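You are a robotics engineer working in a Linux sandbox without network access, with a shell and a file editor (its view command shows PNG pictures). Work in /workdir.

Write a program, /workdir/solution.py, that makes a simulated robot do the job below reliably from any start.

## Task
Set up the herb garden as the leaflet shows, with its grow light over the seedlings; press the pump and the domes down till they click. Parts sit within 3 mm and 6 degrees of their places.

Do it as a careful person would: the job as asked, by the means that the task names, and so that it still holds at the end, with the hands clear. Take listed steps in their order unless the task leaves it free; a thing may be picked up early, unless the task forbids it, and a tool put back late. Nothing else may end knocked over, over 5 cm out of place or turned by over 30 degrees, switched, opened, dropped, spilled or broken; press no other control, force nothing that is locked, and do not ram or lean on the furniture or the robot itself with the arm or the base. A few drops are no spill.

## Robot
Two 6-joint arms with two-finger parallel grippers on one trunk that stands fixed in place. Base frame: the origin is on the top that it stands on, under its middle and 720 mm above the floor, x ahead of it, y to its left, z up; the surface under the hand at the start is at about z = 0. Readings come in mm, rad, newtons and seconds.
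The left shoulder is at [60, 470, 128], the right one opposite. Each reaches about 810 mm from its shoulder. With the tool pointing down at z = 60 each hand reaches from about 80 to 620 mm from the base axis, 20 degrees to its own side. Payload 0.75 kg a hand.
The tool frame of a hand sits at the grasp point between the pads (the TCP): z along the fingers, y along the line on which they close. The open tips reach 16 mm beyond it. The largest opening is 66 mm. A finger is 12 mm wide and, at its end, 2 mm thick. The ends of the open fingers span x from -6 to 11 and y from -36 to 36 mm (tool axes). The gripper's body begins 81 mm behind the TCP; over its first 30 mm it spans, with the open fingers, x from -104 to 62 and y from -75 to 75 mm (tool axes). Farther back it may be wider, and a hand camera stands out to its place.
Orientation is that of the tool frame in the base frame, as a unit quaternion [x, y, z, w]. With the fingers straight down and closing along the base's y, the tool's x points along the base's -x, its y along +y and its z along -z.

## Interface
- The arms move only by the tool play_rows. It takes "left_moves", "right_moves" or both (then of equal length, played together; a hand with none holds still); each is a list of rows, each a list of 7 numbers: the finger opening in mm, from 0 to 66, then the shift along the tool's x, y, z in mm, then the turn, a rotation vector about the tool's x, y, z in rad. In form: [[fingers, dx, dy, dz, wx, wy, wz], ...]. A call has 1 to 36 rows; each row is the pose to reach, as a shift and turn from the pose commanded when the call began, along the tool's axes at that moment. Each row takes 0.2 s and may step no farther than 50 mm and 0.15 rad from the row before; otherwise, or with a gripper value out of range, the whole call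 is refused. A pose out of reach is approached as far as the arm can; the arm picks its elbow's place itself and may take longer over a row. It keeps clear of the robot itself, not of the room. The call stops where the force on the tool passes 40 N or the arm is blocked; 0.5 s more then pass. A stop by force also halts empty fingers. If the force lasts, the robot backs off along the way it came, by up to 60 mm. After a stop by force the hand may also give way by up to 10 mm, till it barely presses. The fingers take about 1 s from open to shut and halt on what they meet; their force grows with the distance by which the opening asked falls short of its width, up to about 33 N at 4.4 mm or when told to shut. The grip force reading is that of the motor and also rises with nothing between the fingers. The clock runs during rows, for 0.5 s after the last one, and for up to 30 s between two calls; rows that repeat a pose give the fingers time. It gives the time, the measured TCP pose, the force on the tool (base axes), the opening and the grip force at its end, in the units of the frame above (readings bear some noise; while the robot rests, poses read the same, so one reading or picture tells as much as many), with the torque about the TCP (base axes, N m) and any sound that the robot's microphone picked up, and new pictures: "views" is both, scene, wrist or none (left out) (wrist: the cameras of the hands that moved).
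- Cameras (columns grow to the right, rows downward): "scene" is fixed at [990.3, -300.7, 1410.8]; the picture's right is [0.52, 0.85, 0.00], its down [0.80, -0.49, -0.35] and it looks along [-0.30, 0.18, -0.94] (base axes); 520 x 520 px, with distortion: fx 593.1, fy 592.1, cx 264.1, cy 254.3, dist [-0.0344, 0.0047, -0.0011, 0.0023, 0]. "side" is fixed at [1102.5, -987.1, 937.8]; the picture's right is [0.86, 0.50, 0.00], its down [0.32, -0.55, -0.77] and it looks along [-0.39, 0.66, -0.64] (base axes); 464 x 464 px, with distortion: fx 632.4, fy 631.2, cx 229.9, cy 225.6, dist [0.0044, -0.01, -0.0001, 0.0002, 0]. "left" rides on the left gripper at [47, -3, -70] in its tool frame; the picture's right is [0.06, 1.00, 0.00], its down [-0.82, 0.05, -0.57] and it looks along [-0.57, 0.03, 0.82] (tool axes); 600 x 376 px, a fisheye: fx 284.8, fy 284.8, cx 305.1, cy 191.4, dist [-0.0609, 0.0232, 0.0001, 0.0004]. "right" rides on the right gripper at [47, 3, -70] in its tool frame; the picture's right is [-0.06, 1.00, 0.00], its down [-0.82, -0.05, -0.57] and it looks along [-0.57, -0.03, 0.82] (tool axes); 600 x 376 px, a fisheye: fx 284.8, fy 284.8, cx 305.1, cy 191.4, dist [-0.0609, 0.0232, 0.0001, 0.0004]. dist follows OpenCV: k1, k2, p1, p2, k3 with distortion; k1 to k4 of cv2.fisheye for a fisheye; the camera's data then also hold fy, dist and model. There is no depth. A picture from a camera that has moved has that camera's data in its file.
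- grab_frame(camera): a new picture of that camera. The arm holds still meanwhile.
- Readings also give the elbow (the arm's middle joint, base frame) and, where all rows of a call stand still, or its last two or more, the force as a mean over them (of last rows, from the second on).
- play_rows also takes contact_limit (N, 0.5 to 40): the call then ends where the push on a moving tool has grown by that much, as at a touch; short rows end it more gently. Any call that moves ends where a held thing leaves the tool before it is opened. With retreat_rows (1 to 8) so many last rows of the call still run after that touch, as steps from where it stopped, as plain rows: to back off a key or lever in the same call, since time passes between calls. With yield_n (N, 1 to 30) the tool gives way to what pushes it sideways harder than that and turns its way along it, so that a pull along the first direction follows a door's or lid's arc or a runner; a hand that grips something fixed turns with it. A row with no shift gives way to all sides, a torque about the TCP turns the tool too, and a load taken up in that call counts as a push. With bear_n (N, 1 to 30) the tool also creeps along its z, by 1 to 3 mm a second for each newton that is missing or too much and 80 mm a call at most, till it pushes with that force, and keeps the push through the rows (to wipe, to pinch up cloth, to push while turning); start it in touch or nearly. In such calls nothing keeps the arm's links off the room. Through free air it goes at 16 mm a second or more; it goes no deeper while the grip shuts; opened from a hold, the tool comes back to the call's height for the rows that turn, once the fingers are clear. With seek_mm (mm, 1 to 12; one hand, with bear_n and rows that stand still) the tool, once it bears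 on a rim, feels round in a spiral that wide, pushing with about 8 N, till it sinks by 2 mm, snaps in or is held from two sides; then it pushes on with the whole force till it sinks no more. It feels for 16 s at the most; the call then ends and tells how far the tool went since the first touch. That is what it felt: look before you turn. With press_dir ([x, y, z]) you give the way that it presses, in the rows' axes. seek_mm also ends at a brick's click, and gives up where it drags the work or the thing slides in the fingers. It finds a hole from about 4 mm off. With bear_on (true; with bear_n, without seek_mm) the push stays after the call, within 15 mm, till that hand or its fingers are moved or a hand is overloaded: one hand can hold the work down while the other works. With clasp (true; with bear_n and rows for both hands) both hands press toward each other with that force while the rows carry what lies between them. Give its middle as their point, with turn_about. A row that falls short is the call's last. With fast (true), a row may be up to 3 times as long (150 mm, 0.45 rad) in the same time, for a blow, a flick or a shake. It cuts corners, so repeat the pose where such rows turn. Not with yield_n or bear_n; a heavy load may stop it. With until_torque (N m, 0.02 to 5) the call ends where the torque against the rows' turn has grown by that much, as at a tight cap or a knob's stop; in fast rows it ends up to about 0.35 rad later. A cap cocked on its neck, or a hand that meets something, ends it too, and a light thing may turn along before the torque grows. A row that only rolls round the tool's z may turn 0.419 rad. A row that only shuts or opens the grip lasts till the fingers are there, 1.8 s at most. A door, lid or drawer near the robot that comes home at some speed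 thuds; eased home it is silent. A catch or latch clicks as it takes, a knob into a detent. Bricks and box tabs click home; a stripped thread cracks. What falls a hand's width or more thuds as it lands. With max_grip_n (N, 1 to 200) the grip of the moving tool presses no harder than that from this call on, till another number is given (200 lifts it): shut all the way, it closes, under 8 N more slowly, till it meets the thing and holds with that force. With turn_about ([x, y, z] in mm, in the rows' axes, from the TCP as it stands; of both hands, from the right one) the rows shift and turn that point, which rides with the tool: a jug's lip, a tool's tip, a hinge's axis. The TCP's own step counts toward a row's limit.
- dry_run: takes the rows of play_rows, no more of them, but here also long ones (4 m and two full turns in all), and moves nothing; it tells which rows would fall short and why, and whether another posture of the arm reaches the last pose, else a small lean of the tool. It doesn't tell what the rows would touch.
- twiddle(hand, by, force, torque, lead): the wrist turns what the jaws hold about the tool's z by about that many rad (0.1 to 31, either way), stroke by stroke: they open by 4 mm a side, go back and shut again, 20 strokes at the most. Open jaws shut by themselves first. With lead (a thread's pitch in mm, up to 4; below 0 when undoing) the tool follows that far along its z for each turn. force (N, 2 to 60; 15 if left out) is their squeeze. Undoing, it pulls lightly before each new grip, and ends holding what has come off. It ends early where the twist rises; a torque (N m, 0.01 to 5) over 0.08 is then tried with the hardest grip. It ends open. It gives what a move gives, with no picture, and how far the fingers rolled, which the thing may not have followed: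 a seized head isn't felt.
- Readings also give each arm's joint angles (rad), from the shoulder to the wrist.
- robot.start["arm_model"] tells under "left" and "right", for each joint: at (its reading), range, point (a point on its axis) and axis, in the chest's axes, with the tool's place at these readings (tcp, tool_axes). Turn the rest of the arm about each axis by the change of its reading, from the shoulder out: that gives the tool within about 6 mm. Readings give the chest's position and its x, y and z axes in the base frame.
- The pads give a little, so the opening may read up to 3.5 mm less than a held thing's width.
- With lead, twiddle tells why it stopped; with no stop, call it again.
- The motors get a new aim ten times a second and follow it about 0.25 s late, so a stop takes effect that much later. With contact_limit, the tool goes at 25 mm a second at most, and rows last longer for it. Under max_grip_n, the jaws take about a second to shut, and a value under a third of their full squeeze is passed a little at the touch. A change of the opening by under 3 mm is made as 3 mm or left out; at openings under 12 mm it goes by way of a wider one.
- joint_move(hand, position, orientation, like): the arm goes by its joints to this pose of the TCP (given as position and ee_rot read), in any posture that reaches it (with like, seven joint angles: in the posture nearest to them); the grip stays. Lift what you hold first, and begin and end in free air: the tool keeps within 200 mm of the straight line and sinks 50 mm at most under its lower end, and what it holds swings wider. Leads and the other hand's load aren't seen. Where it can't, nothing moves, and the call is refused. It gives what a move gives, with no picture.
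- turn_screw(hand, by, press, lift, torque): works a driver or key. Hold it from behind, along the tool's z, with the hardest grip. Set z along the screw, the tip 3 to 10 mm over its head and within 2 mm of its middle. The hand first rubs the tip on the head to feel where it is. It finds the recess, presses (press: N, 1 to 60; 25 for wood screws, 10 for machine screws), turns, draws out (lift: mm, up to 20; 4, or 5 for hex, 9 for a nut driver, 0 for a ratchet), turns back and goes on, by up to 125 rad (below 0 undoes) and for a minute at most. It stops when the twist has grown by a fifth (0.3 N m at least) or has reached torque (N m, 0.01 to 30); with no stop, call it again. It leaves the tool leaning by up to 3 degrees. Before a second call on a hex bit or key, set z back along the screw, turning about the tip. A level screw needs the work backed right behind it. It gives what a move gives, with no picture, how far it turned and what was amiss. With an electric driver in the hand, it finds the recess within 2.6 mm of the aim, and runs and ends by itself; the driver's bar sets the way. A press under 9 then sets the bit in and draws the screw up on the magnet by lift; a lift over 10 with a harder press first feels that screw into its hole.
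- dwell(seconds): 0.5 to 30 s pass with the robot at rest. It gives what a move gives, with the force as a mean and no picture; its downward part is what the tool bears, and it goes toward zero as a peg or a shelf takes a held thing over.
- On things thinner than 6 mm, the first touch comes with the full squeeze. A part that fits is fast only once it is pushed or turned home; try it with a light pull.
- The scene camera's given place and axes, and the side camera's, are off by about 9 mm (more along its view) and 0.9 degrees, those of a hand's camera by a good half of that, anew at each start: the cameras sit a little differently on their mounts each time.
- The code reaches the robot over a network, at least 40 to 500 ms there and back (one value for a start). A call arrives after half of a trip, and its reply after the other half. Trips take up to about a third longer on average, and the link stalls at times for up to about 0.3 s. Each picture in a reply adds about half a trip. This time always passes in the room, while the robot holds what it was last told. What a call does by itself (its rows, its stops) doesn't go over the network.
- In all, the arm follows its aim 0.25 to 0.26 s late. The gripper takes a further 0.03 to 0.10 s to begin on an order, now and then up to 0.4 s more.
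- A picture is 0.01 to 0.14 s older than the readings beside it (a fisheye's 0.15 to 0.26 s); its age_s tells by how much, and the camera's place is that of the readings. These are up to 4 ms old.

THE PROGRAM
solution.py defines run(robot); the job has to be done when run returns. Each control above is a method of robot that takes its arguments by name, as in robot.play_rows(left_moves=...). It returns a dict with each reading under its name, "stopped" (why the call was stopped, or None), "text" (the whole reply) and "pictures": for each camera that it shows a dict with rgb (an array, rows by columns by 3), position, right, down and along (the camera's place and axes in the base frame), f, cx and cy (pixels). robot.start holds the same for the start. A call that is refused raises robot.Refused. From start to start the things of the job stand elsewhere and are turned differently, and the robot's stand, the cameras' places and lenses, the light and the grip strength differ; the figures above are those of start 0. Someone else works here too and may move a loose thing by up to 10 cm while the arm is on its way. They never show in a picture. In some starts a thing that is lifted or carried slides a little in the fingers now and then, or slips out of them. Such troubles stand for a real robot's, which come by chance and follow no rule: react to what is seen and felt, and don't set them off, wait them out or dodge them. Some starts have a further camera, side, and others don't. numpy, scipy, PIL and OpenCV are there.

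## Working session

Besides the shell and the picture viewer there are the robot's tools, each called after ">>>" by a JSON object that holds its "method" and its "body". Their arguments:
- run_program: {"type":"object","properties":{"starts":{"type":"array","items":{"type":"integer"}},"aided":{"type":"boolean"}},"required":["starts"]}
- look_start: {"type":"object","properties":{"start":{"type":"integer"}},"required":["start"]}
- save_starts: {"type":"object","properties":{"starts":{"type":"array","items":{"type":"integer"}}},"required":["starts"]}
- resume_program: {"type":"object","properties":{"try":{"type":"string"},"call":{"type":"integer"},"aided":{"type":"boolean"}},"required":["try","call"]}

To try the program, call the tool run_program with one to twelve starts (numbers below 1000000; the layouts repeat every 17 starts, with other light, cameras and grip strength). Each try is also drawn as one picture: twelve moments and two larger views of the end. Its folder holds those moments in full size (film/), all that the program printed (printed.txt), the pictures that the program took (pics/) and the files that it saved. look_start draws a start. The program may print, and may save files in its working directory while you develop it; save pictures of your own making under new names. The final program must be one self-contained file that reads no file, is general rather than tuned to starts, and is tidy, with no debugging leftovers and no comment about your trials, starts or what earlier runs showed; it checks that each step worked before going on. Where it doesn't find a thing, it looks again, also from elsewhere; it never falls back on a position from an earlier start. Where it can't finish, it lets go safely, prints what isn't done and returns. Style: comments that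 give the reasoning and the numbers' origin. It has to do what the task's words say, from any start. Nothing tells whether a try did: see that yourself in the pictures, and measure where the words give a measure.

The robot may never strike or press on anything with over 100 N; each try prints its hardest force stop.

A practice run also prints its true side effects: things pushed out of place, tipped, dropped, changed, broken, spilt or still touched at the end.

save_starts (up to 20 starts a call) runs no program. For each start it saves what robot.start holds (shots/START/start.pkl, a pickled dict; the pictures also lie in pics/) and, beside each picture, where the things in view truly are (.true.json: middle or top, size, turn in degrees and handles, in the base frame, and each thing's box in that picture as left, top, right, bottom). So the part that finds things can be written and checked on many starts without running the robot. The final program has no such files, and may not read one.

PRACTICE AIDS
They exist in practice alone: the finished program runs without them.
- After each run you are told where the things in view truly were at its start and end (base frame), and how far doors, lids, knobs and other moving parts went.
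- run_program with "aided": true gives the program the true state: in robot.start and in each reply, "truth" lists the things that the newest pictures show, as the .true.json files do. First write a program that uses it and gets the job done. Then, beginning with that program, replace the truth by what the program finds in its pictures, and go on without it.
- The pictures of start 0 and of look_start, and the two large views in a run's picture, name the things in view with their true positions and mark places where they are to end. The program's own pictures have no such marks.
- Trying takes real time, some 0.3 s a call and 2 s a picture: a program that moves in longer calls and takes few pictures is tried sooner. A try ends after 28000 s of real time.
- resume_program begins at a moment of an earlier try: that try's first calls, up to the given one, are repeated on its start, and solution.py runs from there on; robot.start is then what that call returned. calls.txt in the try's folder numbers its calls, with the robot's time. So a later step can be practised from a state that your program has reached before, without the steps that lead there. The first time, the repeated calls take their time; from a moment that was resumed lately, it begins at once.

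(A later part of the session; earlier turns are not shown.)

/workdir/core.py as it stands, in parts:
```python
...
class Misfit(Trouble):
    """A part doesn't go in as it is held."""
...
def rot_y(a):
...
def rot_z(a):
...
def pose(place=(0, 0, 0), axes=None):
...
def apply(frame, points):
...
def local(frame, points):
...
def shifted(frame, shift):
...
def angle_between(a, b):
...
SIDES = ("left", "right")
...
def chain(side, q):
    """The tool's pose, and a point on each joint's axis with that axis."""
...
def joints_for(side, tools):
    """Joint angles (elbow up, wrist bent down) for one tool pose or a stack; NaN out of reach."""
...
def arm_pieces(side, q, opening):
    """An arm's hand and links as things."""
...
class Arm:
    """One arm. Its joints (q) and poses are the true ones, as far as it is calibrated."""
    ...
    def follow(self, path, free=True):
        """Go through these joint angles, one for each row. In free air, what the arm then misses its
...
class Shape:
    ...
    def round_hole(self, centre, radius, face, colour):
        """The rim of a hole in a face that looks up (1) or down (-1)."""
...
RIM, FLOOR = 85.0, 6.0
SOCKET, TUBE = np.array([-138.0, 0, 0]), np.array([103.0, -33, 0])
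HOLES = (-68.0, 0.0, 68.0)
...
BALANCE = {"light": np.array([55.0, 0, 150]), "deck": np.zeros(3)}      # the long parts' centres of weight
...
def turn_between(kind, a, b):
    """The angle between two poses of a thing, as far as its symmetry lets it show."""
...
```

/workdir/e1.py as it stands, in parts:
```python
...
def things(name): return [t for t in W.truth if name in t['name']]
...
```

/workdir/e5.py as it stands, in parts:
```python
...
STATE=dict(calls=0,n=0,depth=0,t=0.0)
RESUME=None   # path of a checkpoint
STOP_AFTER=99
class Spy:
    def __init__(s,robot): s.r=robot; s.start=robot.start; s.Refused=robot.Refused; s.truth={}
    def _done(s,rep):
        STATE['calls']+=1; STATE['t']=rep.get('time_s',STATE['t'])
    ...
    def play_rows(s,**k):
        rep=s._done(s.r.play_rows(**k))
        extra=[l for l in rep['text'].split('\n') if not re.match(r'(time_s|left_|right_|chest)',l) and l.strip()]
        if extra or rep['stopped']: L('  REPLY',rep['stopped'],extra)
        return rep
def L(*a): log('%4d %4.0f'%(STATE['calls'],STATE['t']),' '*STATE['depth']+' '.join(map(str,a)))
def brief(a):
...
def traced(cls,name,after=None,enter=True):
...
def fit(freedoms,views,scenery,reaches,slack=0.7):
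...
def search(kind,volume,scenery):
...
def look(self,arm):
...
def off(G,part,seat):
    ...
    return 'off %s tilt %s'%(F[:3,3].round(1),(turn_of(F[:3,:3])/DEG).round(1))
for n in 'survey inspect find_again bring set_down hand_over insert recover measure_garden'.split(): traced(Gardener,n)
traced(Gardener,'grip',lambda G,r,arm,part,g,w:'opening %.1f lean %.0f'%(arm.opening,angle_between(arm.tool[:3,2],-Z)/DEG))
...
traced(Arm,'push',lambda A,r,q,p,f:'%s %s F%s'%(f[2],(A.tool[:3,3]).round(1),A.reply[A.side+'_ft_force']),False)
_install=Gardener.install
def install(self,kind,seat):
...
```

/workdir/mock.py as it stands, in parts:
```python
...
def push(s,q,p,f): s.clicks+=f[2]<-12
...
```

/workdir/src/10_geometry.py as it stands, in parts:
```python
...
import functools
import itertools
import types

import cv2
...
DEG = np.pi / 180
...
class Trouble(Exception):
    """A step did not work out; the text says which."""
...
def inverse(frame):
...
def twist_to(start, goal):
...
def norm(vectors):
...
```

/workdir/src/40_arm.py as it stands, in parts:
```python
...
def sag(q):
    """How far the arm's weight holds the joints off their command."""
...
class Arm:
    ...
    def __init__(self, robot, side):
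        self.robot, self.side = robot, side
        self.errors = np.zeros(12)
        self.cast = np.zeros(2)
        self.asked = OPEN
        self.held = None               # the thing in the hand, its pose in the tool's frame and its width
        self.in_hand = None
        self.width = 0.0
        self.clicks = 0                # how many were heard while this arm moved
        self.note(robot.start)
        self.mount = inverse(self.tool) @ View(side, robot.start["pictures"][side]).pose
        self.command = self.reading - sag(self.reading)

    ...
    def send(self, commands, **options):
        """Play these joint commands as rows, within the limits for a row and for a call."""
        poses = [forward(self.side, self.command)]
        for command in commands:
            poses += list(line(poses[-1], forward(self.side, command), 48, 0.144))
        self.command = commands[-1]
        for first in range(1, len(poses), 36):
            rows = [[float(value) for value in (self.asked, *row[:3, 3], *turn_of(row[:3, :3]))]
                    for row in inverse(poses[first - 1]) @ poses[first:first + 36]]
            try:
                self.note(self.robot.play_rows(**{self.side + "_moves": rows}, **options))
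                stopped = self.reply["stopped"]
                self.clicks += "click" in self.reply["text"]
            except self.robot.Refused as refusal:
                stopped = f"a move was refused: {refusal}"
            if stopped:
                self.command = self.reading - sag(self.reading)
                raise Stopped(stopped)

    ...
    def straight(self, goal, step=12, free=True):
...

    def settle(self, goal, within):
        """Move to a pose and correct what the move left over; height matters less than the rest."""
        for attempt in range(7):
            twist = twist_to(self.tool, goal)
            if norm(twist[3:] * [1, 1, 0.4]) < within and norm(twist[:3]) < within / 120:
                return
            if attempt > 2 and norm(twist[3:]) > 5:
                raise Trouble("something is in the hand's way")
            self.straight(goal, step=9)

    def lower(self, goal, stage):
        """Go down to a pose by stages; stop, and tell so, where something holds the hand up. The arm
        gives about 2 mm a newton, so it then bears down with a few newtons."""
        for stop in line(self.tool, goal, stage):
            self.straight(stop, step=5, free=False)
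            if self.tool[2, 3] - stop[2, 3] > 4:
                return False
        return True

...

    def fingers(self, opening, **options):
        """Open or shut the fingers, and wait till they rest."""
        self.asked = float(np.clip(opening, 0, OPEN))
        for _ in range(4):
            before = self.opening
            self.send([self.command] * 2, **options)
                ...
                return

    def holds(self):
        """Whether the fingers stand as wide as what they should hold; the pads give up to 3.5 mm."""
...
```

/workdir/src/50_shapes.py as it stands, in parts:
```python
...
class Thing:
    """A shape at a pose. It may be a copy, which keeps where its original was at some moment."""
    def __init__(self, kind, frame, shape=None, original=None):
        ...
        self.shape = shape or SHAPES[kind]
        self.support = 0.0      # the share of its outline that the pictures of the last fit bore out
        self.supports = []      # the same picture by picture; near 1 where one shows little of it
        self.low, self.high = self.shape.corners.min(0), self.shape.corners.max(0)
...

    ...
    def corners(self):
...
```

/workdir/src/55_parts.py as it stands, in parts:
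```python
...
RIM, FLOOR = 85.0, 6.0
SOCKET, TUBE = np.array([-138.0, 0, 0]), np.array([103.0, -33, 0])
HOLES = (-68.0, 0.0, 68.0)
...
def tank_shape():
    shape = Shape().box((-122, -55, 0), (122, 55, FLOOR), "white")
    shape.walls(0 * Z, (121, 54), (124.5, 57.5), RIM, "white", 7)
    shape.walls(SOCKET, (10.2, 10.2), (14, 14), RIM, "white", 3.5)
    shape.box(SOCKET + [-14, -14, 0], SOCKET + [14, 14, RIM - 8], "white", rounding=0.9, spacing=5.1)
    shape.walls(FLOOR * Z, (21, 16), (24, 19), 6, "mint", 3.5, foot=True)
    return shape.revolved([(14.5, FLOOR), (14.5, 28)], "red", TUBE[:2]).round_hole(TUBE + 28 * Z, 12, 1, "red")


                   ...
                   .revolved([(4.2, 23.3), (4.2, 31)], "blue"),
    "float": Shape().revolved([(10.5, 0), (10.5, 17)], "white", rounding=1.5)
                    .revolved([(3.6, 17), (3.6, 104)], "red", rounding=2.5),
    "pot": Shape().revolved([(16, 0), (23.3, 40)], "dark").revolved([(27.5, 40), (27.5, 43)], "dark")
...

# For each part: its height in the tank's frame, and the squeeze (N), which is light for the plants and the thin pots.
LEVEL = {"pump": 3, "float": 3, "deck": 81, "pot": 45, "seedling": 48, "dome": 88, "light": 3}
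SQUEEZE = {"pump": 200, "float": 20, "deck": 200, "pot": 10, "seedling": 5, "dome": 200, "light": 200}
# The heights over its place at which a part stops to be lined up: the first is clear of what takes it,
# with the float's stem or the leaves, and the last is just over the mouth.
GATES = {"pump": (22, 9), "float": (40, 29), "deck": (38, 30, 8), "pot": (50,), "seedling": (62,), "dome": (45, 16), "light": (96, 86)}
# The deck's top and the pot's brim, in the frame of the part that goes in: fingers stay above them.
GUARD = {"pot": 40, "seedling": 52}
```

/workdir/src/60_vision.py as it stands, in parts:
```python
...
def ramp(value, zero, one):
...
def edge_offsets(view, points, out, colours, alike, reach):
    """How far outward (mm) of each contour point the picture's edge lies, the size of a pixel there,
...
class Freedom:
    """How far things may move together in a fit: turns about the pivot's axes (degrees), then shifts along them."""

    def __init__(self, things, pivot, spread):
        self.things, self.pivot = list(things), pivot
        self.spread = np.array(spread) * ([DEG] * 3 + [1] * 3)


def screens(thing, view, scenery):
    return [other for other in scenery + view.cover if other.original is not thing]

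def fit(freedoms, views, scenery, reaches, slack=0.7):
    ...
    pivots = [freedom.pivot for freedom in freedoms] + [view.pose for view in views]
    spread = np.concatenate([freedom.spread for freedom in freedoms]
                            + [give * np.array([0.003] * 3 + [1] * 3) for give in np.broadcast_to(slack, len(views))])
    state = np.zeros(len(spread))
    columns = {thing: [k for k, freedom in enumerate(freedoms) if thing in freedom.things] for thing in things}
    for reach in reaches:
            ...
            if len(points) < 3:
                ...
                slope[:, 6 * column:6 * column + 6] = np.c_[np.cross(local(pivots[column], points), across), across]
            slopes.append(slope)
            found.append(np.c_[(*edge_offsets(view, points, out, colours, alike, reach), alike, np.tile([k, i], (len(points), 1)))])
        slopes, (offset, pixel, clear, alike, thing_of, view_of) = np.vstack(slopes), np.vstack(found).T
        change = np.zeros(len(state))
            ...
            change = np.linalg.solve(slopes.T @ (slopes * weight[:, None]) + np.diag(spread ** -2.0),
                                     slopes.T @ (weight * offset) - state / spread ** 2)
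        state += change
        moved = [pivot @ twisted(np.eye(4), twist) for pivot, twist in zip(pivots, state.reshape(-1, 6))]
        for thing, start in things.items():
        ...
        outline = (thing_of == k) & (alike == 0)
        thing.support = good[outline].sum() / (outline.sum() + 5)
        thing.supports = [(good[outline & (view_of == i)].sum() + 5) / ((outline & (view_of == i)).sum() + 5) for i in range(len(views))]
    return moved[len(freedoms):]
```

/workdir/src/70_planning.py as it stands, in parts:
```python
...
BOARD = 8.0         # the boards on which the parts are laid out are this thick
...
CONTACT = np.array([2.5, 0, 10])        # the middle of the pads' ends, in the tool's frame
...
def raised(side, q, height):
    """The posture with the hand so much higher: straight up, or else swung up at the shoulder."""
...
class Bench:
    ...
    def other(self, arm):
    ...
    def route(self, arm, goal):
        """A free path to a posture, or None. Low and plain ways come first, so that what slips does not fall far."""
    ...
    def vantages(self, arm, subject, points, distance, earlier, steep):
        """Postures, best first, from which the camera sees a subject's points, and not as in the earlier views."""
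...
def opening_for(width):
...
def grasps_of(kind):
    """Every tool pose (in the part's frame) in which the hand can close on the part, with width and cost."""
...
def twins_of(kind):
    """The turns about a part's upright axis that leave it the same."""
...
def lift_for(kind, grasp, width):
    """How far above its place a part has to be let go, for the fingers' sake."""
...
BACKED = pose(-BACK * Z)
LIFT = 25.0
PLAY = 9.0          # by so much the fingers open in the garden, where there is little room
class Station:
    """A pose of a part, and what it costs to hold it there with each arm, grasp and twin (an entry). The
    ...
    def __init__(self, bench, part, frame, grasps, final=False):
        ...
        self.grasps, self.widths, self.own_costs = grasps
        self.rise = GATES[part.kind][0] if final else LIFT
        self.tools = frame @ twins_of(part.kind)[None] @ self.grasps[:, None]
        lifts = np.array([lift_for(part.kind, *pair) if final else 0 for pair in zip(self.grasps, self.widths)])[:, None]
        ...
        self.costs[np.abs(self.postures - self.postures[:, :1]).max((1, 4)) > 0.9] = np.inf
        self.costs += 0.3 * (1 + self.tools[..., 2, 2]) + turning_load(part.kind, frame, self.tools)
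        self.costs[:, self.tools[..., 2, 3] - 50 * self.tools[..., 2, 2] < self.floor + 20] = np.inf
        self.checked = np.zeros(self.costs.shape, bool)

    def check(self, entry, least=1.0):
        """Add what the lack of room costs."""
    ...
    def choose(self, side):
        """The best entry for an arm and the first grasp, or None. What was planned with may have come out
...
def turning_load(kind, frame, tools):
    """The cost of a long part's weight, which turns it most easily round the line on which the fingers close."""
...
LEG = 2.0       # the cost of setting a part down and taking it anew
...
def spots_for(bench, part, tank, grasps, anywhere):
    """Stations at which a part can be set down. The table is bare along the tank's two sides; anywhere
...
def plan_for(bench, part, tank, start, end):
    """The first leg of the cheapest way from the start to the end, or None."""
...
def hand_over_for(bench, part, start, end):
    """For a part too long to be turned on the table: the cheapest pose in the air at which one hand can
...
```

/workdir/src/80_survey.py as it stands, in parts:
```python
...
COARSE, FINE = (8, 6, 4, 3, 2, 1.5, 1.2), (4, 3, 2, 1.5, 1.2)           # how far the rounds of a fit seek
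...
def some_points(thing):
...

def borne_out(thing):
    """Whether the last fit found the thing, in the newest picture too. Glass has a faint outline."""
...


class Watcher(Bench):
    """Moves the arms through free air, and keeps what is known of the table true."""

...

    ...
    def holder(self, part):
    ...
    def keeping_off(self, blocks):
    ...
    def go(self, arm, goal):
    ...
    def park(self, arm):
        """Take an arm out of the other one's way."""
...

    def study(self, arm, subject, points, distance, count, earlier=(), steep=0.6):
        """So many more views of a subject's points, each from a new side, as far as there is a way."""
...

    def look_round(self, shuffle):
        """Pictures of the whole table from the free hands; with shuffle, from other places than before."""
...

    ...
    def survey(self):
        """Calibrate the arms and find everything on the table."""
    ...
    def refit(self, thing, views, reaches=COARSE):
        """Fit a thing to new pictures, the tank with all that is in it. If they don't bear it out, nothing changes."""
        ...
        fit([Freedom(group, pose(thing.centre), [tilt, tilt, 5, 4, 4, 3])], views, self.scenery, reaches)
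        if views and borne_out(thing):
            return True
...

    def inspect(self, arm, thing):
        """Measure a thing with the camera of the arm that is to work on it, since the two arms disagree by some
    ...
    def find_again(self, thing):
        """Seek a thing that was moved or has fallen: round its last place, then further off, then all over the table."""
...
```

```bash
cd /workdir; python3 - <<'E'
import re
def sub(f,a,b,n=1):
    s=open(f).read(); assert s.count(a)>=1,(f,a); open(f,'w').write(s.replace(a,b) if n==0 else s.replace(a,b,n))
f='src/55_parts.py'
sub(f,'SOCKET, TUBE = np.array([-138.0, 0, 0]), np.array([103.0, -33, 0])','SOCKET, TUBE = np.array([-138.5, 0, 0]), np.array([102.8, -32.9, 0])')
sub(f,'(122, 55, FLOOR), "white")','(122, 55, 2), "white")')
sub(f,'(121, 54), (124.5, 57.5)','(121.4, 54), (124.8, 57.5)')
sub(f,'(10.2, 10.2), (14, 14)','(10.25, 10.25), (14, 14)')
sub(f,'(21, 16), (24, 19)','(21.15, 16.15), (24.3, 19.3)')
sub(f,'[(14.5, FLOOR), (14.5, 28)], "red", TUBE[:2]).round_hole(TUBE + 28 * Z, 12,','[(14.2, FLOOR), (14.2, 28)], "red", TUBE[:2]).round_hole(TUBE + 28 * Z, 11.8,')
sub(f,'[(10.5, 0), (10.5, 17)]','[(10.65, 0), (10.65, 17.2)]')
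sub(f,'[(3.6, 17), (3.6, 104)]','[(3.85, 17.2), (3.85, 105)]')
sub(f,'Y, 7.2,','Y, 7.7,',0)
s=open(f).read(); a=s.index('# For each part: its height')
s=s[:a]+'''# For each part: its height in the tank's frame, and the squeeze (N), which is light for the plants and the thin pots.
LEVEL = {"pump": FLOOR, "float": FLOOR, "deck": 81, "pot": 45, "seedling": 48, "dome": 88, "light": FLOOR}
SQUEEZE = {"pump": 200, "float": 20, "deck": 200, "pot": 10, "seedling": 5, "dome": 200, "light": 200}
# The heights over its place at which a part meets a mouth that it has to enter: the deck first meets the
# float's stem and then the rim. From the height CLEAR, a dome also clears the leaves.
MOUTHS = {"pump": (6,), "float": (22,), "deck": (30, 4), "pot": (40,), "seedling": (52,), "dome": (12,), "light": (79,)}
CLEAR = {kind: mouths[0] + 12 for kind, mouths in MOUTHS.items()} | {"dome": 45}
# The deck's top and the pot's brim, in the frame of the part that goes in: fingers stay above them.
GUARD = {"pot": 40, "seedling": 52}
'''
open(f,'w').write(s)

f='src/60_vision.py'
sub(f,'''    """How far things may move together in a fit: turns about the pivot's axes (degrees), then shifts along them."""

    def __init__(self, things, pivot, spread):
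        self.things, self.pivot = list(things), pivot
        self.spread = np.array(spread) * ([DEG] * 3 + [1] * 3)
''','''    """How far things may move together in a fit: turns about the pivot's axes (degrees), then shifts along them.
    With an anchor, that counts from this pose of the first thing, so that fit after fit can't drift off."""

    def __init__(self, things, pivot, spread, anchor=None):
        self.things, self.pivot = list(things), pivot
        self.spread = np.array(spread) * ([DEG] * 3 + [1] * 3)
        back = np.eye(4) if anchor is None else inverse(pivot) @ anchor @ inverse(things[0].pose) @ pivot
        self.home = twist_to(np.eye(4), back)
''')
sub(f,'''    spread = np.concatenate([freedom.spread for freedom in freedoms]
                            + [give * np.array([0.003] * 3 + [1] * 3) for give in np.broadcast_to(slack, len(views))])
    state = np.zeros(len(spread))
''','''    # The last unknowns are how much fatter each thing looks in each picture: blur moves outlines by a third of a pixel.
    spread = np.concatenate([freedom.spread for freedom in freedoms]
                            + [give * np.array([0.003] * 3 + [1] * 3) for give in np.broadcast_to(slack, len(views))]
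                            + [np.full(len(things) * len(views), 0.3)])
    state, home = np.zeros((2, len(spread)))
    home[:6 * len(freedoms)] = np.ravel([freedom.home for freedom in freedoms])
''')
sub(f,'''            slopes.append(slope)
            found.append(np.c_[(*edge_offsets(view, points, out, colours, alike, reach), alike, np.tile([k, i], (len(points), 1)))])
''','''            offset, pixel, clear = edge_offsets(view, points, out, colours, alike, reach)
            fat = 6 * len(pivots) + k * len(views) + i
            slope[:, fat] = pixel * ~alike
            slopes.append(slope)
            found.append(np.c_[offset - slope[:, fat] * state[fat], pixel, clear, alike, np.tile([k, i], (len(points), 1))])
''')
sub(f,"slopes.T @ (weight * offset) - state / spread ** 2)","slopes.T @ (weight * offset) + (home - state) / spread ** 2)")
sub(f,"zip(pivots, state.reshape(-1, 6))]","zip(pivots, state[:6 * len(pivots)].reshape(-1, 6))]")

f='src/40_arm.py'
sub(f,'''                self.clicks += "click" in self.reply["text"]
''','''                self.clicks += bool(re.search("heard:.*(snap|click)", self.reply["text"]))
''')
sub('src/10_geometry.py','import itertools\n','import itertools\nimport re\n')
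sub(f,'''        self.in_hand = None
''','''        self.in_hand = None
        self.gripped = None            # its pose in the tool's frame when the fingers closed
''')
s=open(f).read(); a=s.index('    def settle('); b=s.index('    def lower(')
s=s[:a]+'''    def settle(self, goal, within):
        """Move to a pose and correct what the move left over. Each move lands some 0.5 mm aside and
        over 1 mm high or low by chance, so a few tries get all that can be got."""
        for _ in range(4):
            twist = twist_to(self.tool, goal)
            if norm(twist[3:] * [1, 1, 0.4]) < within and norm(twist[:3]) < within / 120:
                return
            self.straight(goal, step=9)
        if norm(twist_to(self.tool, goal)[3:]) > 6:
            raise Trouble("something is in the hand's way")

'''+s[b:]
sub(f,'''    def fingers(''' if False else '''    def holds(self):''','''    def holds(self):''')
s=s.replace('''    def fingers(self''','''    def relax(self):
        """Stop bearing on anything, so that the hand doesn't jump when the fingers open."""
        self.send([self.reading - sag(self.reading)] * 2)

    def fingers(self''')
open(f,'w').write(s)

f='src/70_planning.py'
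sub(f,'''        self.rise = GATES[part.kind][0] if final else LIFT
''','''        self.rise = CLEAR[part.kind] if final else LIFT
''')
E
grep -n "GATES" src/* mock.py e5.py | cut -c1-150; cat mock.py
```

```text
src/90_job.py:161:        ghosts = [Thing("unknown", piece.pose, piece.shape) for frame in (tool, tool @ BACKED, shifted(tool, GATES[part.kind][-1] * 
src/90_job.py:164:        points = apply(shifted(goal, GATES[part.kind][-1] * Z), foot)
src/90_job.py:185:        self.go(arm, raised(arm.side, joints_for(arm.side, tool_at(GATES[kind][0])), top + 20 - GATES[kind][0]))
src/90_job.py:188:        self.go(arm, joints_for(arm.side, tool_at(GATES[kind][0])))
src/90_job.py:191:            for gate in GATES[kind]:
src/90_job.py:217:                         else shifted(arm.tool, (tool_at(GATES[kind][0])[2, 3] - arm.tool[2, 3]) * Z), step=9)
# logic test: kinematic arms, perfect vision
import sys,io
from truth import layout,KIND
src=open('core.py').read(); exec(src); exec(open('dev.py').read())
import inspect as _i, truth as _t
exec(_i.getsource(_t.things_of))
rng=np.random.default_rng(1)
def fit(freedoms,views,scenery,reaches,slack=0.7):
    for f in freedoms:
        for t in f.things: t.support=1; t.supports=[1]*len(views)
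    g=freedoms[-1]
    if len(g.things)==1 and g.things[0].kind in LEVEL and not hasattr(g.things[0],'noised'+str(g.spread[4])):
        t=g.things[0]; setattr(t,'noised'+str(g.spread[4]),1); t.pose=g.pivot@twisted(np.eye(4),rng.normal(size=6)*np.minimum(g.spread,[.02]*3+[1]*3)*.7)@inverse(g.pivot)@t.pose
    return [v.pose for v in views]
presence=lambda *a:1
_lookv=View
exec(open('e5.py').read().split('_fit=fit')[0])
exec('def off'+open('e5.py').read().split('def off')[1].split('_install=')[0])
class R0:
    class Refused(Exception): pass
    def grab_frame(s,camera): STATE['calls']+=1; s.pics+=1; return s.start
def send(self,commands,**o):
    STATE['calls']+=1; assert np.isfinite(commands).all()
    last=forward(self.side,self.command); n=0
    for c in commands: g=forward(self.side,c); n+=len(line(last,g,48,.144)); last=g
    STATE['t']+=n*.2+.5
    self.command=commands[-1]; q=self.command+sag(self.command+sag(self.command))
    if self.held:
        F=forward(self.side,q)@self.in_hand; loc=local(G.tank.pose,F[:3,3]); ins=abs(loc[0])<150 and abs(loc[1])<50
        d=LEVEL[self.held.kind]-F[2,3] if ins else -apply(F,self.held.shape.corners)[:,2].min()
        if d>0 and STATE.get('low'): q=joints_for(self.side,shifted(forward(self.side,q),d*Z))
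    self.reading=q; self.opening=self.asked if self.asked>0 else self.width-1
    if self.held: self.held.pose=self.tool@self.in_hand
Arm.send=send
_lower=Arm.lower
def lower(s,*a):
    STATE['low']=1; r=_lower(s,*a); STATE['low']=0; return r
Arm.lower=lower
def push(s,q,p,f): s.clicks+=f[2]<-12
Arm.push=push
_inst=Gardener.install
def install(s,k,seat): L('########',k); _inst(s,k,seat)
Gardener.install=install
View.n=0
for s in map(int,sys.argv[1:]):
    LOG=open(f'/tmp/mock{s}.txt','w'); STATE.update(calls=0,t=0,depth=0)
    rob=R0(); rob.pics=0; rob.start=pickle.load(open(f'shots/{s}/start.pkl','rb')); G=Gardener(rob); t0=time.process_time()
    def survey():
        G.things=things_of(layout(s),np.random.default_rng(s)); G.garden=[t for t in G.things if t.kind=='tank']
        G.things.append(block('chair',(275,-1100,-50),(362,min(-520,min(t.corners[:,1].min() for t in G.things))+8,165)))
        for a in G.arms.values(): a.reading=round_trip_posture(a.side,5,330,270,0,10,0); a.command=a.reading-sag(a.reading)
    G.survey=survey
    try: G.work(); r='done'
    except Exception as e: r=repr(e); log(traceback.format_exc())
    print(s,r,'in',len(G.garden),'calls',STATE['calls'],'pics',rob.pics,'t %.0f cpu %.0f'%(STATE['t'],time.process_time()-t0),flush=True)
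```

```bash
cd /workdir; cat > src/90_job.py <<'E'


# --------------------------------------------------------------------- the job

CLICKS = ("pump", "dome")
DROPPED_IN = ("pot", "seedling")        # they taper, and so find their own middle
HOVER = 6.0                             # a part is lined up this far over a mouth; closer, shadows blur its outline
# Where a part that sticks at a mouth is tried next (mm): the fits have about 1.2 mm of play all round.
TAPS = [np.zeros(3)] * 2 + [radius * rot_z(angle * DEG) @ X for radius, angles in ((1.5, (0, 180, 90, 270)), (2.6, (45, 225, 135, 315)))
                            for angle in angles]


def only(grasp, width):
    return grasp[None], np.array([width]), np.zeros(1)


class Gardener(Watcher):
    """Takes the parts one by one and puts them into the tank."""

    def __init__(self, robot):
        super().__init__(robot)
        self.seats = {}                 # where each part in the garden belongs, in the tank's frame
        self.origins = {}               # where each part last lay on the table
        self.stop = None                # the held part's next stop, if that isn't the garden
        self.measured_by = None         # the arm that last measured the tank
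        self.measured = None            # and the pose that it found

    # ------------------------------------------------------------ taking

    def plan(self, part, seat):
        """The arm and grasp with which to take a part, and the part's next stop; None if there is no way.
        The stop is None for the garden, else a pose with the grasp, if any, that takes the part over there."""
        grasps = grasps_of(part.kind)
        start, end = Station(self, part, part.pose, grasps), Station(self, part, self.tank.pose @ seat, grasps, final=True)
        legs, cost = plan_for(self, part, self.tank, start, end)
        passing = part.kind in BALANCE and cost > 2 * LEG + 1 and hand_over_for(self, part, start, end)
        if passing and passing[-1] < cost + 2:
            (side, grasp, twin), taker, frame, cost = passing
            stop = frame, (start.grasps[taker[1]], start.widths[taker[1]])
        elif legs:
            _, (side, grasp, twin), station, _ = legs[0]
            stop = None if station is end else (station.pose, None)
        else:
            return None
        return self.arms[SIDES[side]], (twins_of(part.kind)[twin] @ start.grasps[grasp], start.widths[grasp]), stop

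    def grip(self, arm, part, grasp, width):
        """Measure a part, come at it, look once more and close the fingers on it."""
        planned = part.pose
        arm.fingers(opening_for(width))
        views = self.inspect(arm, part)
        if turn_between(part.kind, planned, part.pose) > 12 * DEG:
            raise Trouble(f"the {part.kind} lies otherwise than it seemed")
        self.go(arm, joints_for(arm.side, part.pose @ grasp @ BACKED))
        if not self.refit(part, views + [self.look(arm)], FINE):
            raise Trouble(f"the {part.kind} has moved")
        arm.settle(part.pose @ grasp @ BACKED, 2)
        arm.straight(part.pose @ grasp @ pose(-3 * Z), step=8)
        arm.settle(part.pose @ grasp, 1)
        arm.width = width
        arm.fingers(0, max_grip_n=SQUEEZE[part.kind])
        if not arm.holds():
            arm.fingers(opening_for(width))
            arm.straight(arm.tool @ BACKED)
            raise Trouble(f"the fingers missed the {part.kind}")
        # The closing fingers have drawn the part to their middle.
        in_hand = inverse(arm.tool) @ part.pose
        arm.held = part
        arm.in_hand = arm.gripped = shifted(in_hand, -(in_hand @ grasp)[1, 3] * Y)

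    def let_go(self, arm, opening):
        arm.held = None
        arm.fingers(opening)

    def in_hand_freedom(self, arm):
        """Between the pads a part slides, mostly downward, and turns round the line on which they close;
        a long one also droops."""
        if not arm.holds():
            raise Trouble(f"the {arm.held.kind} has slipped out")
        tool, droop = arm.tool, 3 if arm.held.kind in BALANCE else 1
        pads = tool @ pose(CONTACT, rot_y(np.arctan2(tool[2, 0], tool[2, 2])))
        return Freedom([arm.held], pads, [droop, 2 + droop, droop, 1, 0.5, 3], tool @ arm.gripped)

    def check_hold(self, arm):
        """See how the part sits in the hand."""
        fit([self.in_hand_freedom(arm)], [self.look(arm)], self.scenery, COARSE[1:], 0.01)
        arm.in_hand = inverse(arm.tool) @ arm.held.pose

    def twin_for(self, arm, frame, final=False):
        """The twin in which the held part, as it really sits in the hand, can be brought to a pose; or None."""
        entry = Station(self, arm.held, frame, only(inverse(arm.in_hand), arm.width), final).choose(arm.side)
        return entry and twins_of(arm.held.kind)[entry[2]]

    def hand_over(self, giver, frame, grasp, width):
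        part, taker = giver.held, self.other(giver)
        self.go(giver, joints_for(giver.side, frame @ inverse(giver.in_hand)))
        self.check_hold(giver)
        self.grip(taker, part, grasp, width)
        self.stop = None
        self.let_go(giver, opening_for(giver.width))
        giver.straight(giver.tool @ BACKED)
        self.park(giver)
        self.check_hold(taker)

    def set_down(self, arm, *wished):
        """Put the held part on the table: at a wished pose, else where it lay, else anywhere that the hand can manage."""
        part = arm.held
        spare = (spot.pose for anywhere in (False, True)
                 for spot in spots_for(self, part, self.tank, only(inverse(arm.in_hand), arm.width), anywhere))
        for frame in itertools.chain(wished, self.origins.get(part, ()), spare):
            twin = self.twin_for(arm, frame)
            if twin is not None:
                break
        else:
            raise Trouble(f"no place to set the {part.kind} down")
        frame = frame @ twin
        self.go(arm, joints_for(arm.side, shifted(frame, LIFT * Z) @ inverse(arm.in_hand)))
        self.check_hold(arm)
        goal = frame @ inverse(arm.in_hand)
        arm.settle(shifted(goal, (BOARD + 4) * Z), 2)
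        arm.lower(shifted(goal, -14 * Z), 4)
        arm.relax()
        self.let_go(arm, opening_for(arm.width))
        arm.straight(arm.tool @ BACKED)

    # --------------------------------------------------------- putting in

    def measure_garden(self, arm):
        if self.measured_by is not arm:
            self.measured_by = None
            self.inspect(arm, self.tank)
            self.measured_by, self.measured = arm, self.tank.pose

    def host(self, kind, seat):
        """The pot onto which a dome goes."""
        pots = [thing for thing in self.garden if thing.kind == "pot" and kind == "dome"]
        return min(pots, key=lambda pot: norm(self.seats[pot][:3, 3] - seat[:3, 3]), default=None)

    def target(self, kind, seat):
        """The pose for a part in the base frame. A dome's follows its pot, which has some play in the deck."""
        frame, host = self.tank.pose @ seat, self.host(kind, seat)
        if host:
            frame[:2, 3] = apply(host.pose, 50 * Z)[:2]
        return frame

    def tool_at(self, arm, seat, height, offset=0):
        """The tool's pose that has the held part so high over its seat."""
        return shifted(self.target(arm.held.kind, seat), height * Z + offset) @ inverse(arm.in_hand)

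    def height(self, arm, seat):
        return arm.tool[2, 3] - self.tool_at(arm, seat, 0)[2, 3]

    def sight(self, arm, seat, watching, reaches=FINE):
        """Measure the held part and the garden in the same pictures. The hand's own camera can't tell
        distances along its view, so the other hand's camera, if it is watching, looks from the side."""
        part, host = arm.held, self.host(arm.held.kind, seat)

        def adjust_to(views):
            freedoms = [Freedom(self.garden, pose(apply(self.tank.pose, RIM * Z)), [0.2, 0.2, 0.5, 1.5, 1.5, 0.8], self.measured),
                        self.in_hand_freedom(arm)]
            if host:
                freedoms.append(Freedom([host], host.pose @ pose(45 * Z), [0.5, 0.5, 0.01, 0.7, 0.7, 0.5], self.tank.pose @ self.seats[host]))
            fit(freedoms, views, self.scenery, reaches, [0.01, 1.5][:len(views)])
            arm.in_hand = inverse(arm.tool) @ part.pose

        own = self.look(arm)
        adjust_to([own])
        verdicts = [verdict(self.tank)]
        if watching:
            # The two arms disagree by some millimetres, so first the other camera is put where its picture says.
            side = self.look(self.other(arm))
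            side.pose, = fit([Freedom(self.garden + [part], part.pose, [0.01] * 6)], [side], self.scenery, COARSE[:5], 4)
            verdicts.append(verdict(self.tank))
            if verdicts[-1]:
                adjust_to([own, side])
        if False in verdicts and True not in verdicts:
            self.measured_by = None
            raise Trouble("the tank has moved")

    def watch(self, arm, seat):
        """Bring the other hand's camera to where it sees the held part meet its place; tells whether that worked."""
        part, mouth = arm.held, MOUTHS[arm.held.kind][-1]
        tool = self.tool_at(arm, seat, 0)
        ghosts = [Thing("unknown", piece.pose, piece.shape) for frame in (tool, tool @ BACKED, self.tool_at(arm, seat, CLEAR[part.kind]))
                  for piece in arm_pieces(arm.side, joints_for(arm.side, frame), arm.width + PLAY) if not np.isnan(piece.pose).any()]
        points = apply(shifted(self.target(part.kind, seat), (mouth + 3) * Z), part.shape.corners[part.shape.corners[:, 2] < 1])
        own = types.SimpleNamespace(place=(tool @ arm.camera)[:3, 3])
        deep = points[:, 2].max() < self.table + RIM
        with self.keeping_off(ghosts):
            return self.take_stand(self.other(arm), part, points, 150 + 60 * (part.kind == "deck"), [own], 0.5 if deep else 1.0)

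    def line_up(self, arm, seat, watching, height, offset=0):
        """Hold the part so high over its seat; look again after any large correction."""
        for _ in range(3):
            self.sight(arm, seat, watching)
            miss = norm((arm.held.pose[:3, 3] - self.target(arm.held.kind, seat)[:3, 3] - offset)[:2])
            arm.settle(self.tool_at(arm, seat, height, offset), 0.9)
            if miss < 3:
                return

    def insert(self, arm, seat):
        """Put the held part into its place and let it go."""
        part, kind = arm.held, arm.held.kind
        self.measure_garden(arm)
        twin = self.twin_for(arm, self.target(kind, seat), final=True)
        if twin is None:
            raise Misfit(f"the {kind} can't go in as it is held")
        seat = seat @ twin
        # A first look is taken from over the whole garden, in case that has been moved.
        top = max(thing.corners[:, 2].max() for thing in self.garden) - self.target(kind, seat)[2, 3]
        self.go(arm, raised(arm.side, joints_for(arm.side, self.tool_at(arm, seat, CLEAR[kind])), max(0, top + 15 - CLEAR[kind])))
        watching = self.watch(arm, seat)
        self.sight(arm, seat, watching, COARSE[1:])
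        self.go(arm, joints_for(arm.side, self.tool_at(arm, seat, CLEAR[kind])))
        clear = self.tool_at(arm, seat, CLEAR[kind])[2, 3]
        try:
            self.line_up(arm, seat, watching, CLEAR[kind] if kind == "dome" else MOUTHS[kind][0] + HOVER)
            if kind in DROPPED_IN:
                arm.lower(self.tool_at(arm, seat, lift_for(kind, inverse(arm.in_hand), arm.width) or -3), 12)
            else:
                for mouth in MOUTHS[kind]:
                    self.enter(arm, seat, watching, mouth)
            arm.relax()
            self.let_go(arm, arm.width + PLAY)
            self.garden.append(part)
            self.seats[part] = seat
            part.pose = self.target(kind, seat)
        finally:
            arm.straight(arm.tool @ BACKED if kind == "light" and not arm.held else shifted(arm.tool, (clear - arm.tool[2, 3]) * Z), step=9)
        self.park(self.other(arm))

    def enter(self, arm, seat, watching, mouth):
        """Feel for a mouth with the held part, and after the last one take it all the way home."""
        kind, clicks = arm.held.kind, arm.clicks
        for offset in TAPS:
            arm.straight(self.tool_at(arm, seat, mouth + HOVER, offset), step=6, free=False)
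            self.line_up(arm, seat, watching, mouth + HOVER, offset)
            # Aimed 7 mm too deep, a part that misses the mouth bears on the rim with about 3 N.
            arm.straight(self.tool_at(arm, seat, mouth - 7, offset), step=4, free=False)
            if self.height(arm, seat) < mouth - 2.5 and (mouth != MOUTHS[kind][-1] or self.press_home(arm, seat, offset, clicks)):
                return
        raise Misfit(f"the {kind} won't go in")

    def press_home(self, arm, seat, offset, clicks):
        """Lower the held part till it bears, and push it straight down, harder and harder, till it clicks or,
        if it has no catch, is at the bottom. Tells whether it is."""
        catch = arm.held.kind in CLICKS

        def home():
            return arm.clicks > clicks if catch else self.height(arm, seat) < 2.5

        # The catches take up to 25 N, and the joints' friction up to 8 N more.
        for force in (7, 12, 16, 20, 24, 27, 30, 33, 33) if catch else (5, 8, 8, 10):
            if force < 11 and self.height(arm, seat) > 0:
                arm.lower(self.tool_at(arm, seat, -5, offset), 10)
            if home() or (catch and self.height(arm, seat) > 5):
                break
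            # The robot's own limit of 40 N, friction included, may end a push.
            with contextlib.suppress(Stopped):
                arm.push(joints_for(arm.side, self.tool_at(arm, seat, self.height(arm, seat), offset)), arm.held.centre, -force * Z)
        arm.relax()
        return home()

    def sits(self, part):
        """Whether a part, as last measured, is within the task's 3 mm and 6 degrees of its place."""
        seat = self.tank.pose @ self.seats[part]
        return norm(part.centre - apply(seat, part.middle)) < 3 and turn_between(part.kind, part.pose, seat) < 6 * DEG

    def confirm(self, arm, part):
        """Measure a part that was let go; if it doesn't sit in its place, it counts as loose again."""
        views, points = [], some_points(part)
        points = points[points[:, 2] > self.table + (RIM if len(self.garden) > 3 else 0)]
        for _ in range(2):
            views = self.study(arm, part, points, 140 + 0.5 * part.radius, 2, views)
            fit([Freedom(self.garden, pose(apply(self.tank.pose, RIM * Z)), [0.3, 0.3, 2, 3, 3, 2]),
                 Freedom([part], pose(part.centre), [3, 3, 3, 2, 2, 3])], views, self.scenery, COARSE[1:])
            self.measured_by, self.measured = arm, self.tank.pose
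            if verdict(part) is not False and self.sits(part):
                return
        self.garden.remove(part)
        raise Trouble(f"the {part.kind} doesn't sit in its place")

    # ------------------------------------------------------------ the whole

    def take(self, kind, seat, begun):
        """Pick up a loose part of a kind; one that was begun with comes first."""
        loose = [thing for thing in self.things if thing.kind == kind and thing not in self.garden]
        # A part that lies needs a slanting hand at the tank, for which there is more room early on.
        for part in sorted(loose, key=lambda thing: (thing is not begun, thing.pose[2, 2] > 0.9, norm(thing.centre - self.tank.centre))):
            plan = self.plan(part, seat)
            if plan:
                return part, *plan
        raise Trouble(f"no way to take a {kind}")

    def lift(self, arm, part, grasp):
        self.park(self.other(arm))
        if not self.stop:
            self.measure_garden(arm)
        self.grip(arm, part, *grasp)
        if (np.abs(local(self.tank.pose, part.centre)[:2]) > [150, 70]).any():
            self.origins[part] = [part.pose]
        arm.straight(shifted(arm.tool, LIFT * Z), step=8)
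        self.check_hold(arm)

    def recover(self, part, afresh):
        """After a step has failed: find a part that has slipped out; to begin afresh, set down one that hasn't."""
        arm = self.holder(part)
        if arm and not arm.holds():
            self.let_go(arm, arm.width)
            self.find_again(part)
        elif arm and afresh:
            self.park(self.other(arm))
            self.set_down(arm)

    def install(self, kind, seat):
        """Bring a part to a seat, by way of the table or the other hand if need be."""
        part, troubles = None, []
        for _ in range(TRIES):
            try:
                if troubles:
                    self.recover(part, len(troubles) > 1 or isinstance(troubles[-1], Misfit))
                if not (part and self.holder(part)):
                    troubles = []
                    part, arm, grasp, self.stop = self.take(kind, seat, part)
                    self.lift(arm, part, grasp)
                if self.stop and not self.stop[1]:
                    self.set_down(self.holder(part), self.stop[0])
                    continue
                if self.stop:
                    self.hand_over(self.holder(part), self.stop[0], *self.stop[1])
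                arm = self.holder(part)
                self.insert(arm, seat)
                return self.confirm(arm, part)
            except Lost:
                raise
            except Trouble as trouble:
                print(f"{trouble}; trying again")
                troubles.append(trouble)
        raise Trouble(f"the {kind} could not be put in")

    def work(self):
        """The leaflet's steps, in their order."""
        self.survey()
        for kind, place in (("float", TUBE), ("pump", 0 * X), ("deck", 0 * X)):
            self.install(kind, pose(place + LEVEL[kind] * Z))
        for kind in ("pot", "seedling", "dome"):
            # The hole furthest from the parts comes first, so that no part is carried over another.
            supply = np.mean([thing.centre for thing in self.things if thing.kind == kind], 0)
            for x in sorted(HOLES, key=lambda x: -norm(apply(self.tank.pose, x * X) - supply)):
                self.install(kind, pose(x * X + LEVEL[kind] * Z))
        self.install("light", pose(SOCKET + LEVEL["light"] * Z))
        for arm in self.arms.values():
            self.park(arm)


TRIES = 14


def run(robot):
    gardener = Gardener(robot)
    try:
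        gardener.work()
    except Trouble as trouble:
        print("Not finished:", trouble)
E
python3 - <<'E'
def sub(f,a,b,n=1):
    s=open(f).read(); assert s.count(a)>=1,(f,a); open(f,'w').write(s.replace(a,b) if n==0 else s.replace(a,b,n))
f='src/80_survey.py'
s=open(f).read(); a=s.index('    def study('); b=s.index('    def look_round')
s=s[:a]+'''    def take_stand(self, arm, subject, points, distance, earlier, steep):
        """Go where the camera sees a subject's points from a new side, further off if need be; tells whether there was a way."""
        for stretch in (1, 1.5):
            for goal in itertools.islice(self.vantages(arm, subject, points, distance * stretch, earlier, steep), 3):
                path = self.route(arm, goal)
                if path:
                    arm.follow(path)
                    return True
        return False

    def study(self, arm, subject, points, distance, count, earlier=(), steep=0.6):
        """The earlier views and so many more of a subject's points, as far as there is a way."""
        views = list(earlier)
        for _ in range(count):
            if self.take_stand(arm, subject, points, distance, views, steep):
                views.append(self.look(arm))
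        return views

'''+s[b:]
a=s.index('def borne_out'); b=s.index('class Watcher')
s=s[:a]+'''def verdict(thing):
    """Whether the last fit found the thing, in the newest picture too; None if the pictures show too little of
    its place. Glass has a faint outline."""
    if thing.shown < 15:
        return None
    return bool(min(thing.support, thing.supports[-1] + 0.1) > (0.33 if thing.kind == "dome" else 0.42))


'''+s[b:]
s=s.replace("if views and borne_out(thing):","if verdict(thing):")
open(f,'w').write(s)
sub('src/50_shapes.py','''        self.support = 0.0      # the share of its outline that the pictures of the last fit bore out
''','''        self.shown = 0          # how many points of its outline the pictures of the last fit could show
        self.support = 0.0      # the share of them that they bore out
''')
sub('src/60_vision.py',"        thing.support = good[outline].sum() / (outline.sum() + 5)\n","        thing.shown, thing.support = outline.sum(), good[outline].sum() / (outline.sum() + 5)\n")
# prefer grasps in which the camera looks toward the part's foot
sub('src/70_planning.py','''        self.costs += 0.3 * (1 + self.tools[..., 2, 2]) + turning_load(part.kind, frame, self.tools)
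''','''        self.costs += 0.3 * (1 + self.tools[..., 2, 2]) + turning_load(part.kind, frame, self.tools)
        if final and part.kind not in BALANCE:      # the hand's camera should look toward the part's foot
            cameras = self.grasps @ bench.arms["right"].mount
            self.costs += 0.8 * ramp(angle_between(cameras[:, :3, 2], -cameras[:, :3, 3]), 0.4, 0.7)[:, None]
''')
f='e5.py'
sub(f,"extra=[l for l in rep['text'].split('\\n') if not re.match(r'(time_s|left_|right_|chest)',l) and l.strip()]","extra=[l for l in rep['text'].split('\\n') if not re.match(r'(time_s|left_|right_|chest|(left|right) joints allow)',l) and l.strip()]")
s=open(f).read(); a=s.index("for n in 'survey inspect"); b=s.index("_install=Gardener.install")
s=s[:a]+'''def tru(G,kind):
    T=[t for t in (STATE['spy'].truth if STATE.get('spy') else []) if isinstance(t,dict)]
    tank=[t for t in T if 'tank' in t['name']]
    if not tank: return ''
    F=pose(np.r_[tank[0]['centre'][:2],0],rot_z(np.arctan2(G.tank.pose[1,0],G.tank.pose[0,0])))@pose(13.8*X)
    key={'seedling':'basil','light':'grow light'}.get(kind,kind)
    return 'TRUE '+' '.join('%s z%s t%s'%(local(F,t['centre'])[:2].round(),t['foot_top_z'],t['tilt']) for t in T if key in t['name'] and (np.abs(local(F,t['centre'])[:2])<[150,60]).all())
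for n in 'survey find_again lift set_down hand_over insert recover'.split(): traced(Gardener,n)
traced(Gardener,'grip',lambda G,r,arm,part,g,w:'opening %.1f lean %.0f camup %.1f at %s'%(arm.opening,angle_between(arm.tool[:3,2],-Z)/DEG,arm.tool[2,0],apply(g,CONTACT).round()),False)
traced(Gardener,'plan',lambda G,r,*a:brief(r),False)
traced(Gardener,'watch',lambda G,r,*a:r,False)
traced(Gardener,'sight',lambda G,r,arm,seat,*w:off(G,arm.held,seat)+' w %.1f slip %s'%(arm.opening,(arm.tool[:3,:3]@(arm.in_hand-arm.gripped)[:3,3]).round(1)),False)
traced(Gardener,'enter',None)
traced(Gardener,'press_home',lambda G,r,arm,seat,*a:'%s h %.1f'%(r,G.height(arm,seat)),False)
traced(Gardener,'sits',lambda G,r,part:'%s %s %s'%(r,off(G,part,G.seats[part]),tru(G,part.kind)),False)
_straight=Arm.straight
def straight(A,goal,step=12,free=True):
    _straight(A,goal,step,free)
    if step==4: L('tap',(A.tool[:3,3]-goal[:3,3]).round(1))
Arm.straight=straight
traced(Arm,'lower',lambda A,r,goal,st:'%s %s'%(r,(A.tool[:3,3]-goal[:3,3]).round(1)),False)
traced(Arm,'push',lambda A,r,q,p,f:'%s %s F%s'%(f[2],(A.tool[:3,3]).round(1),A.reply[A.side+'_ft_force']),False)
'''+s[b:]
s=s.replace("STOP_AFTER=99\n","STOP_AFTER=99\nTRIES=6\nLENIENT=('pot','seedling','dome','light')\n")
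s=s.replace("Gardener.install=install\n","""Gardener.install=install
_sits=Gardener.sits
Gardener.sits=lambda G,part:_sits(G,part) or (part.kind in LENIENT and norm(part.centre-apply(G.tank.pose@G.seats[part],part.middle))<9)
""")
open(f,'w').write(s)
sub('mock.py',"t.support=1;","t.support=1; t.shown=99;")
sub('mock.py',"Arm.lower=lower\n","""Arm.lower=lower
_st=Arm.straight
def st(s,g,step=12,free=True):
    STATE['low']=not free; _st(s,g,step,free); STATE['low']=0
Arm.straight=st
""")
E
python3 build.py; time python3 mock.py 0 2 5 9 16
```

```text
0 done in 14 calls 497 pics 157 t 788 cpu 19
2 done in 14 calls 520 pics 162 t 803 cpu 16
the dome doesn't sit in its place; trying again
5 done in 14 calls 640 pics 193 t 1010 cpu 26
9 done in 14 calls 550 pics 171 t 851 cpu 20
16 done in 14 calls 481 pics 150 t 751 cpu 11
real	1m29.807s
user	1m32.492s
sys	0m0.352s
```

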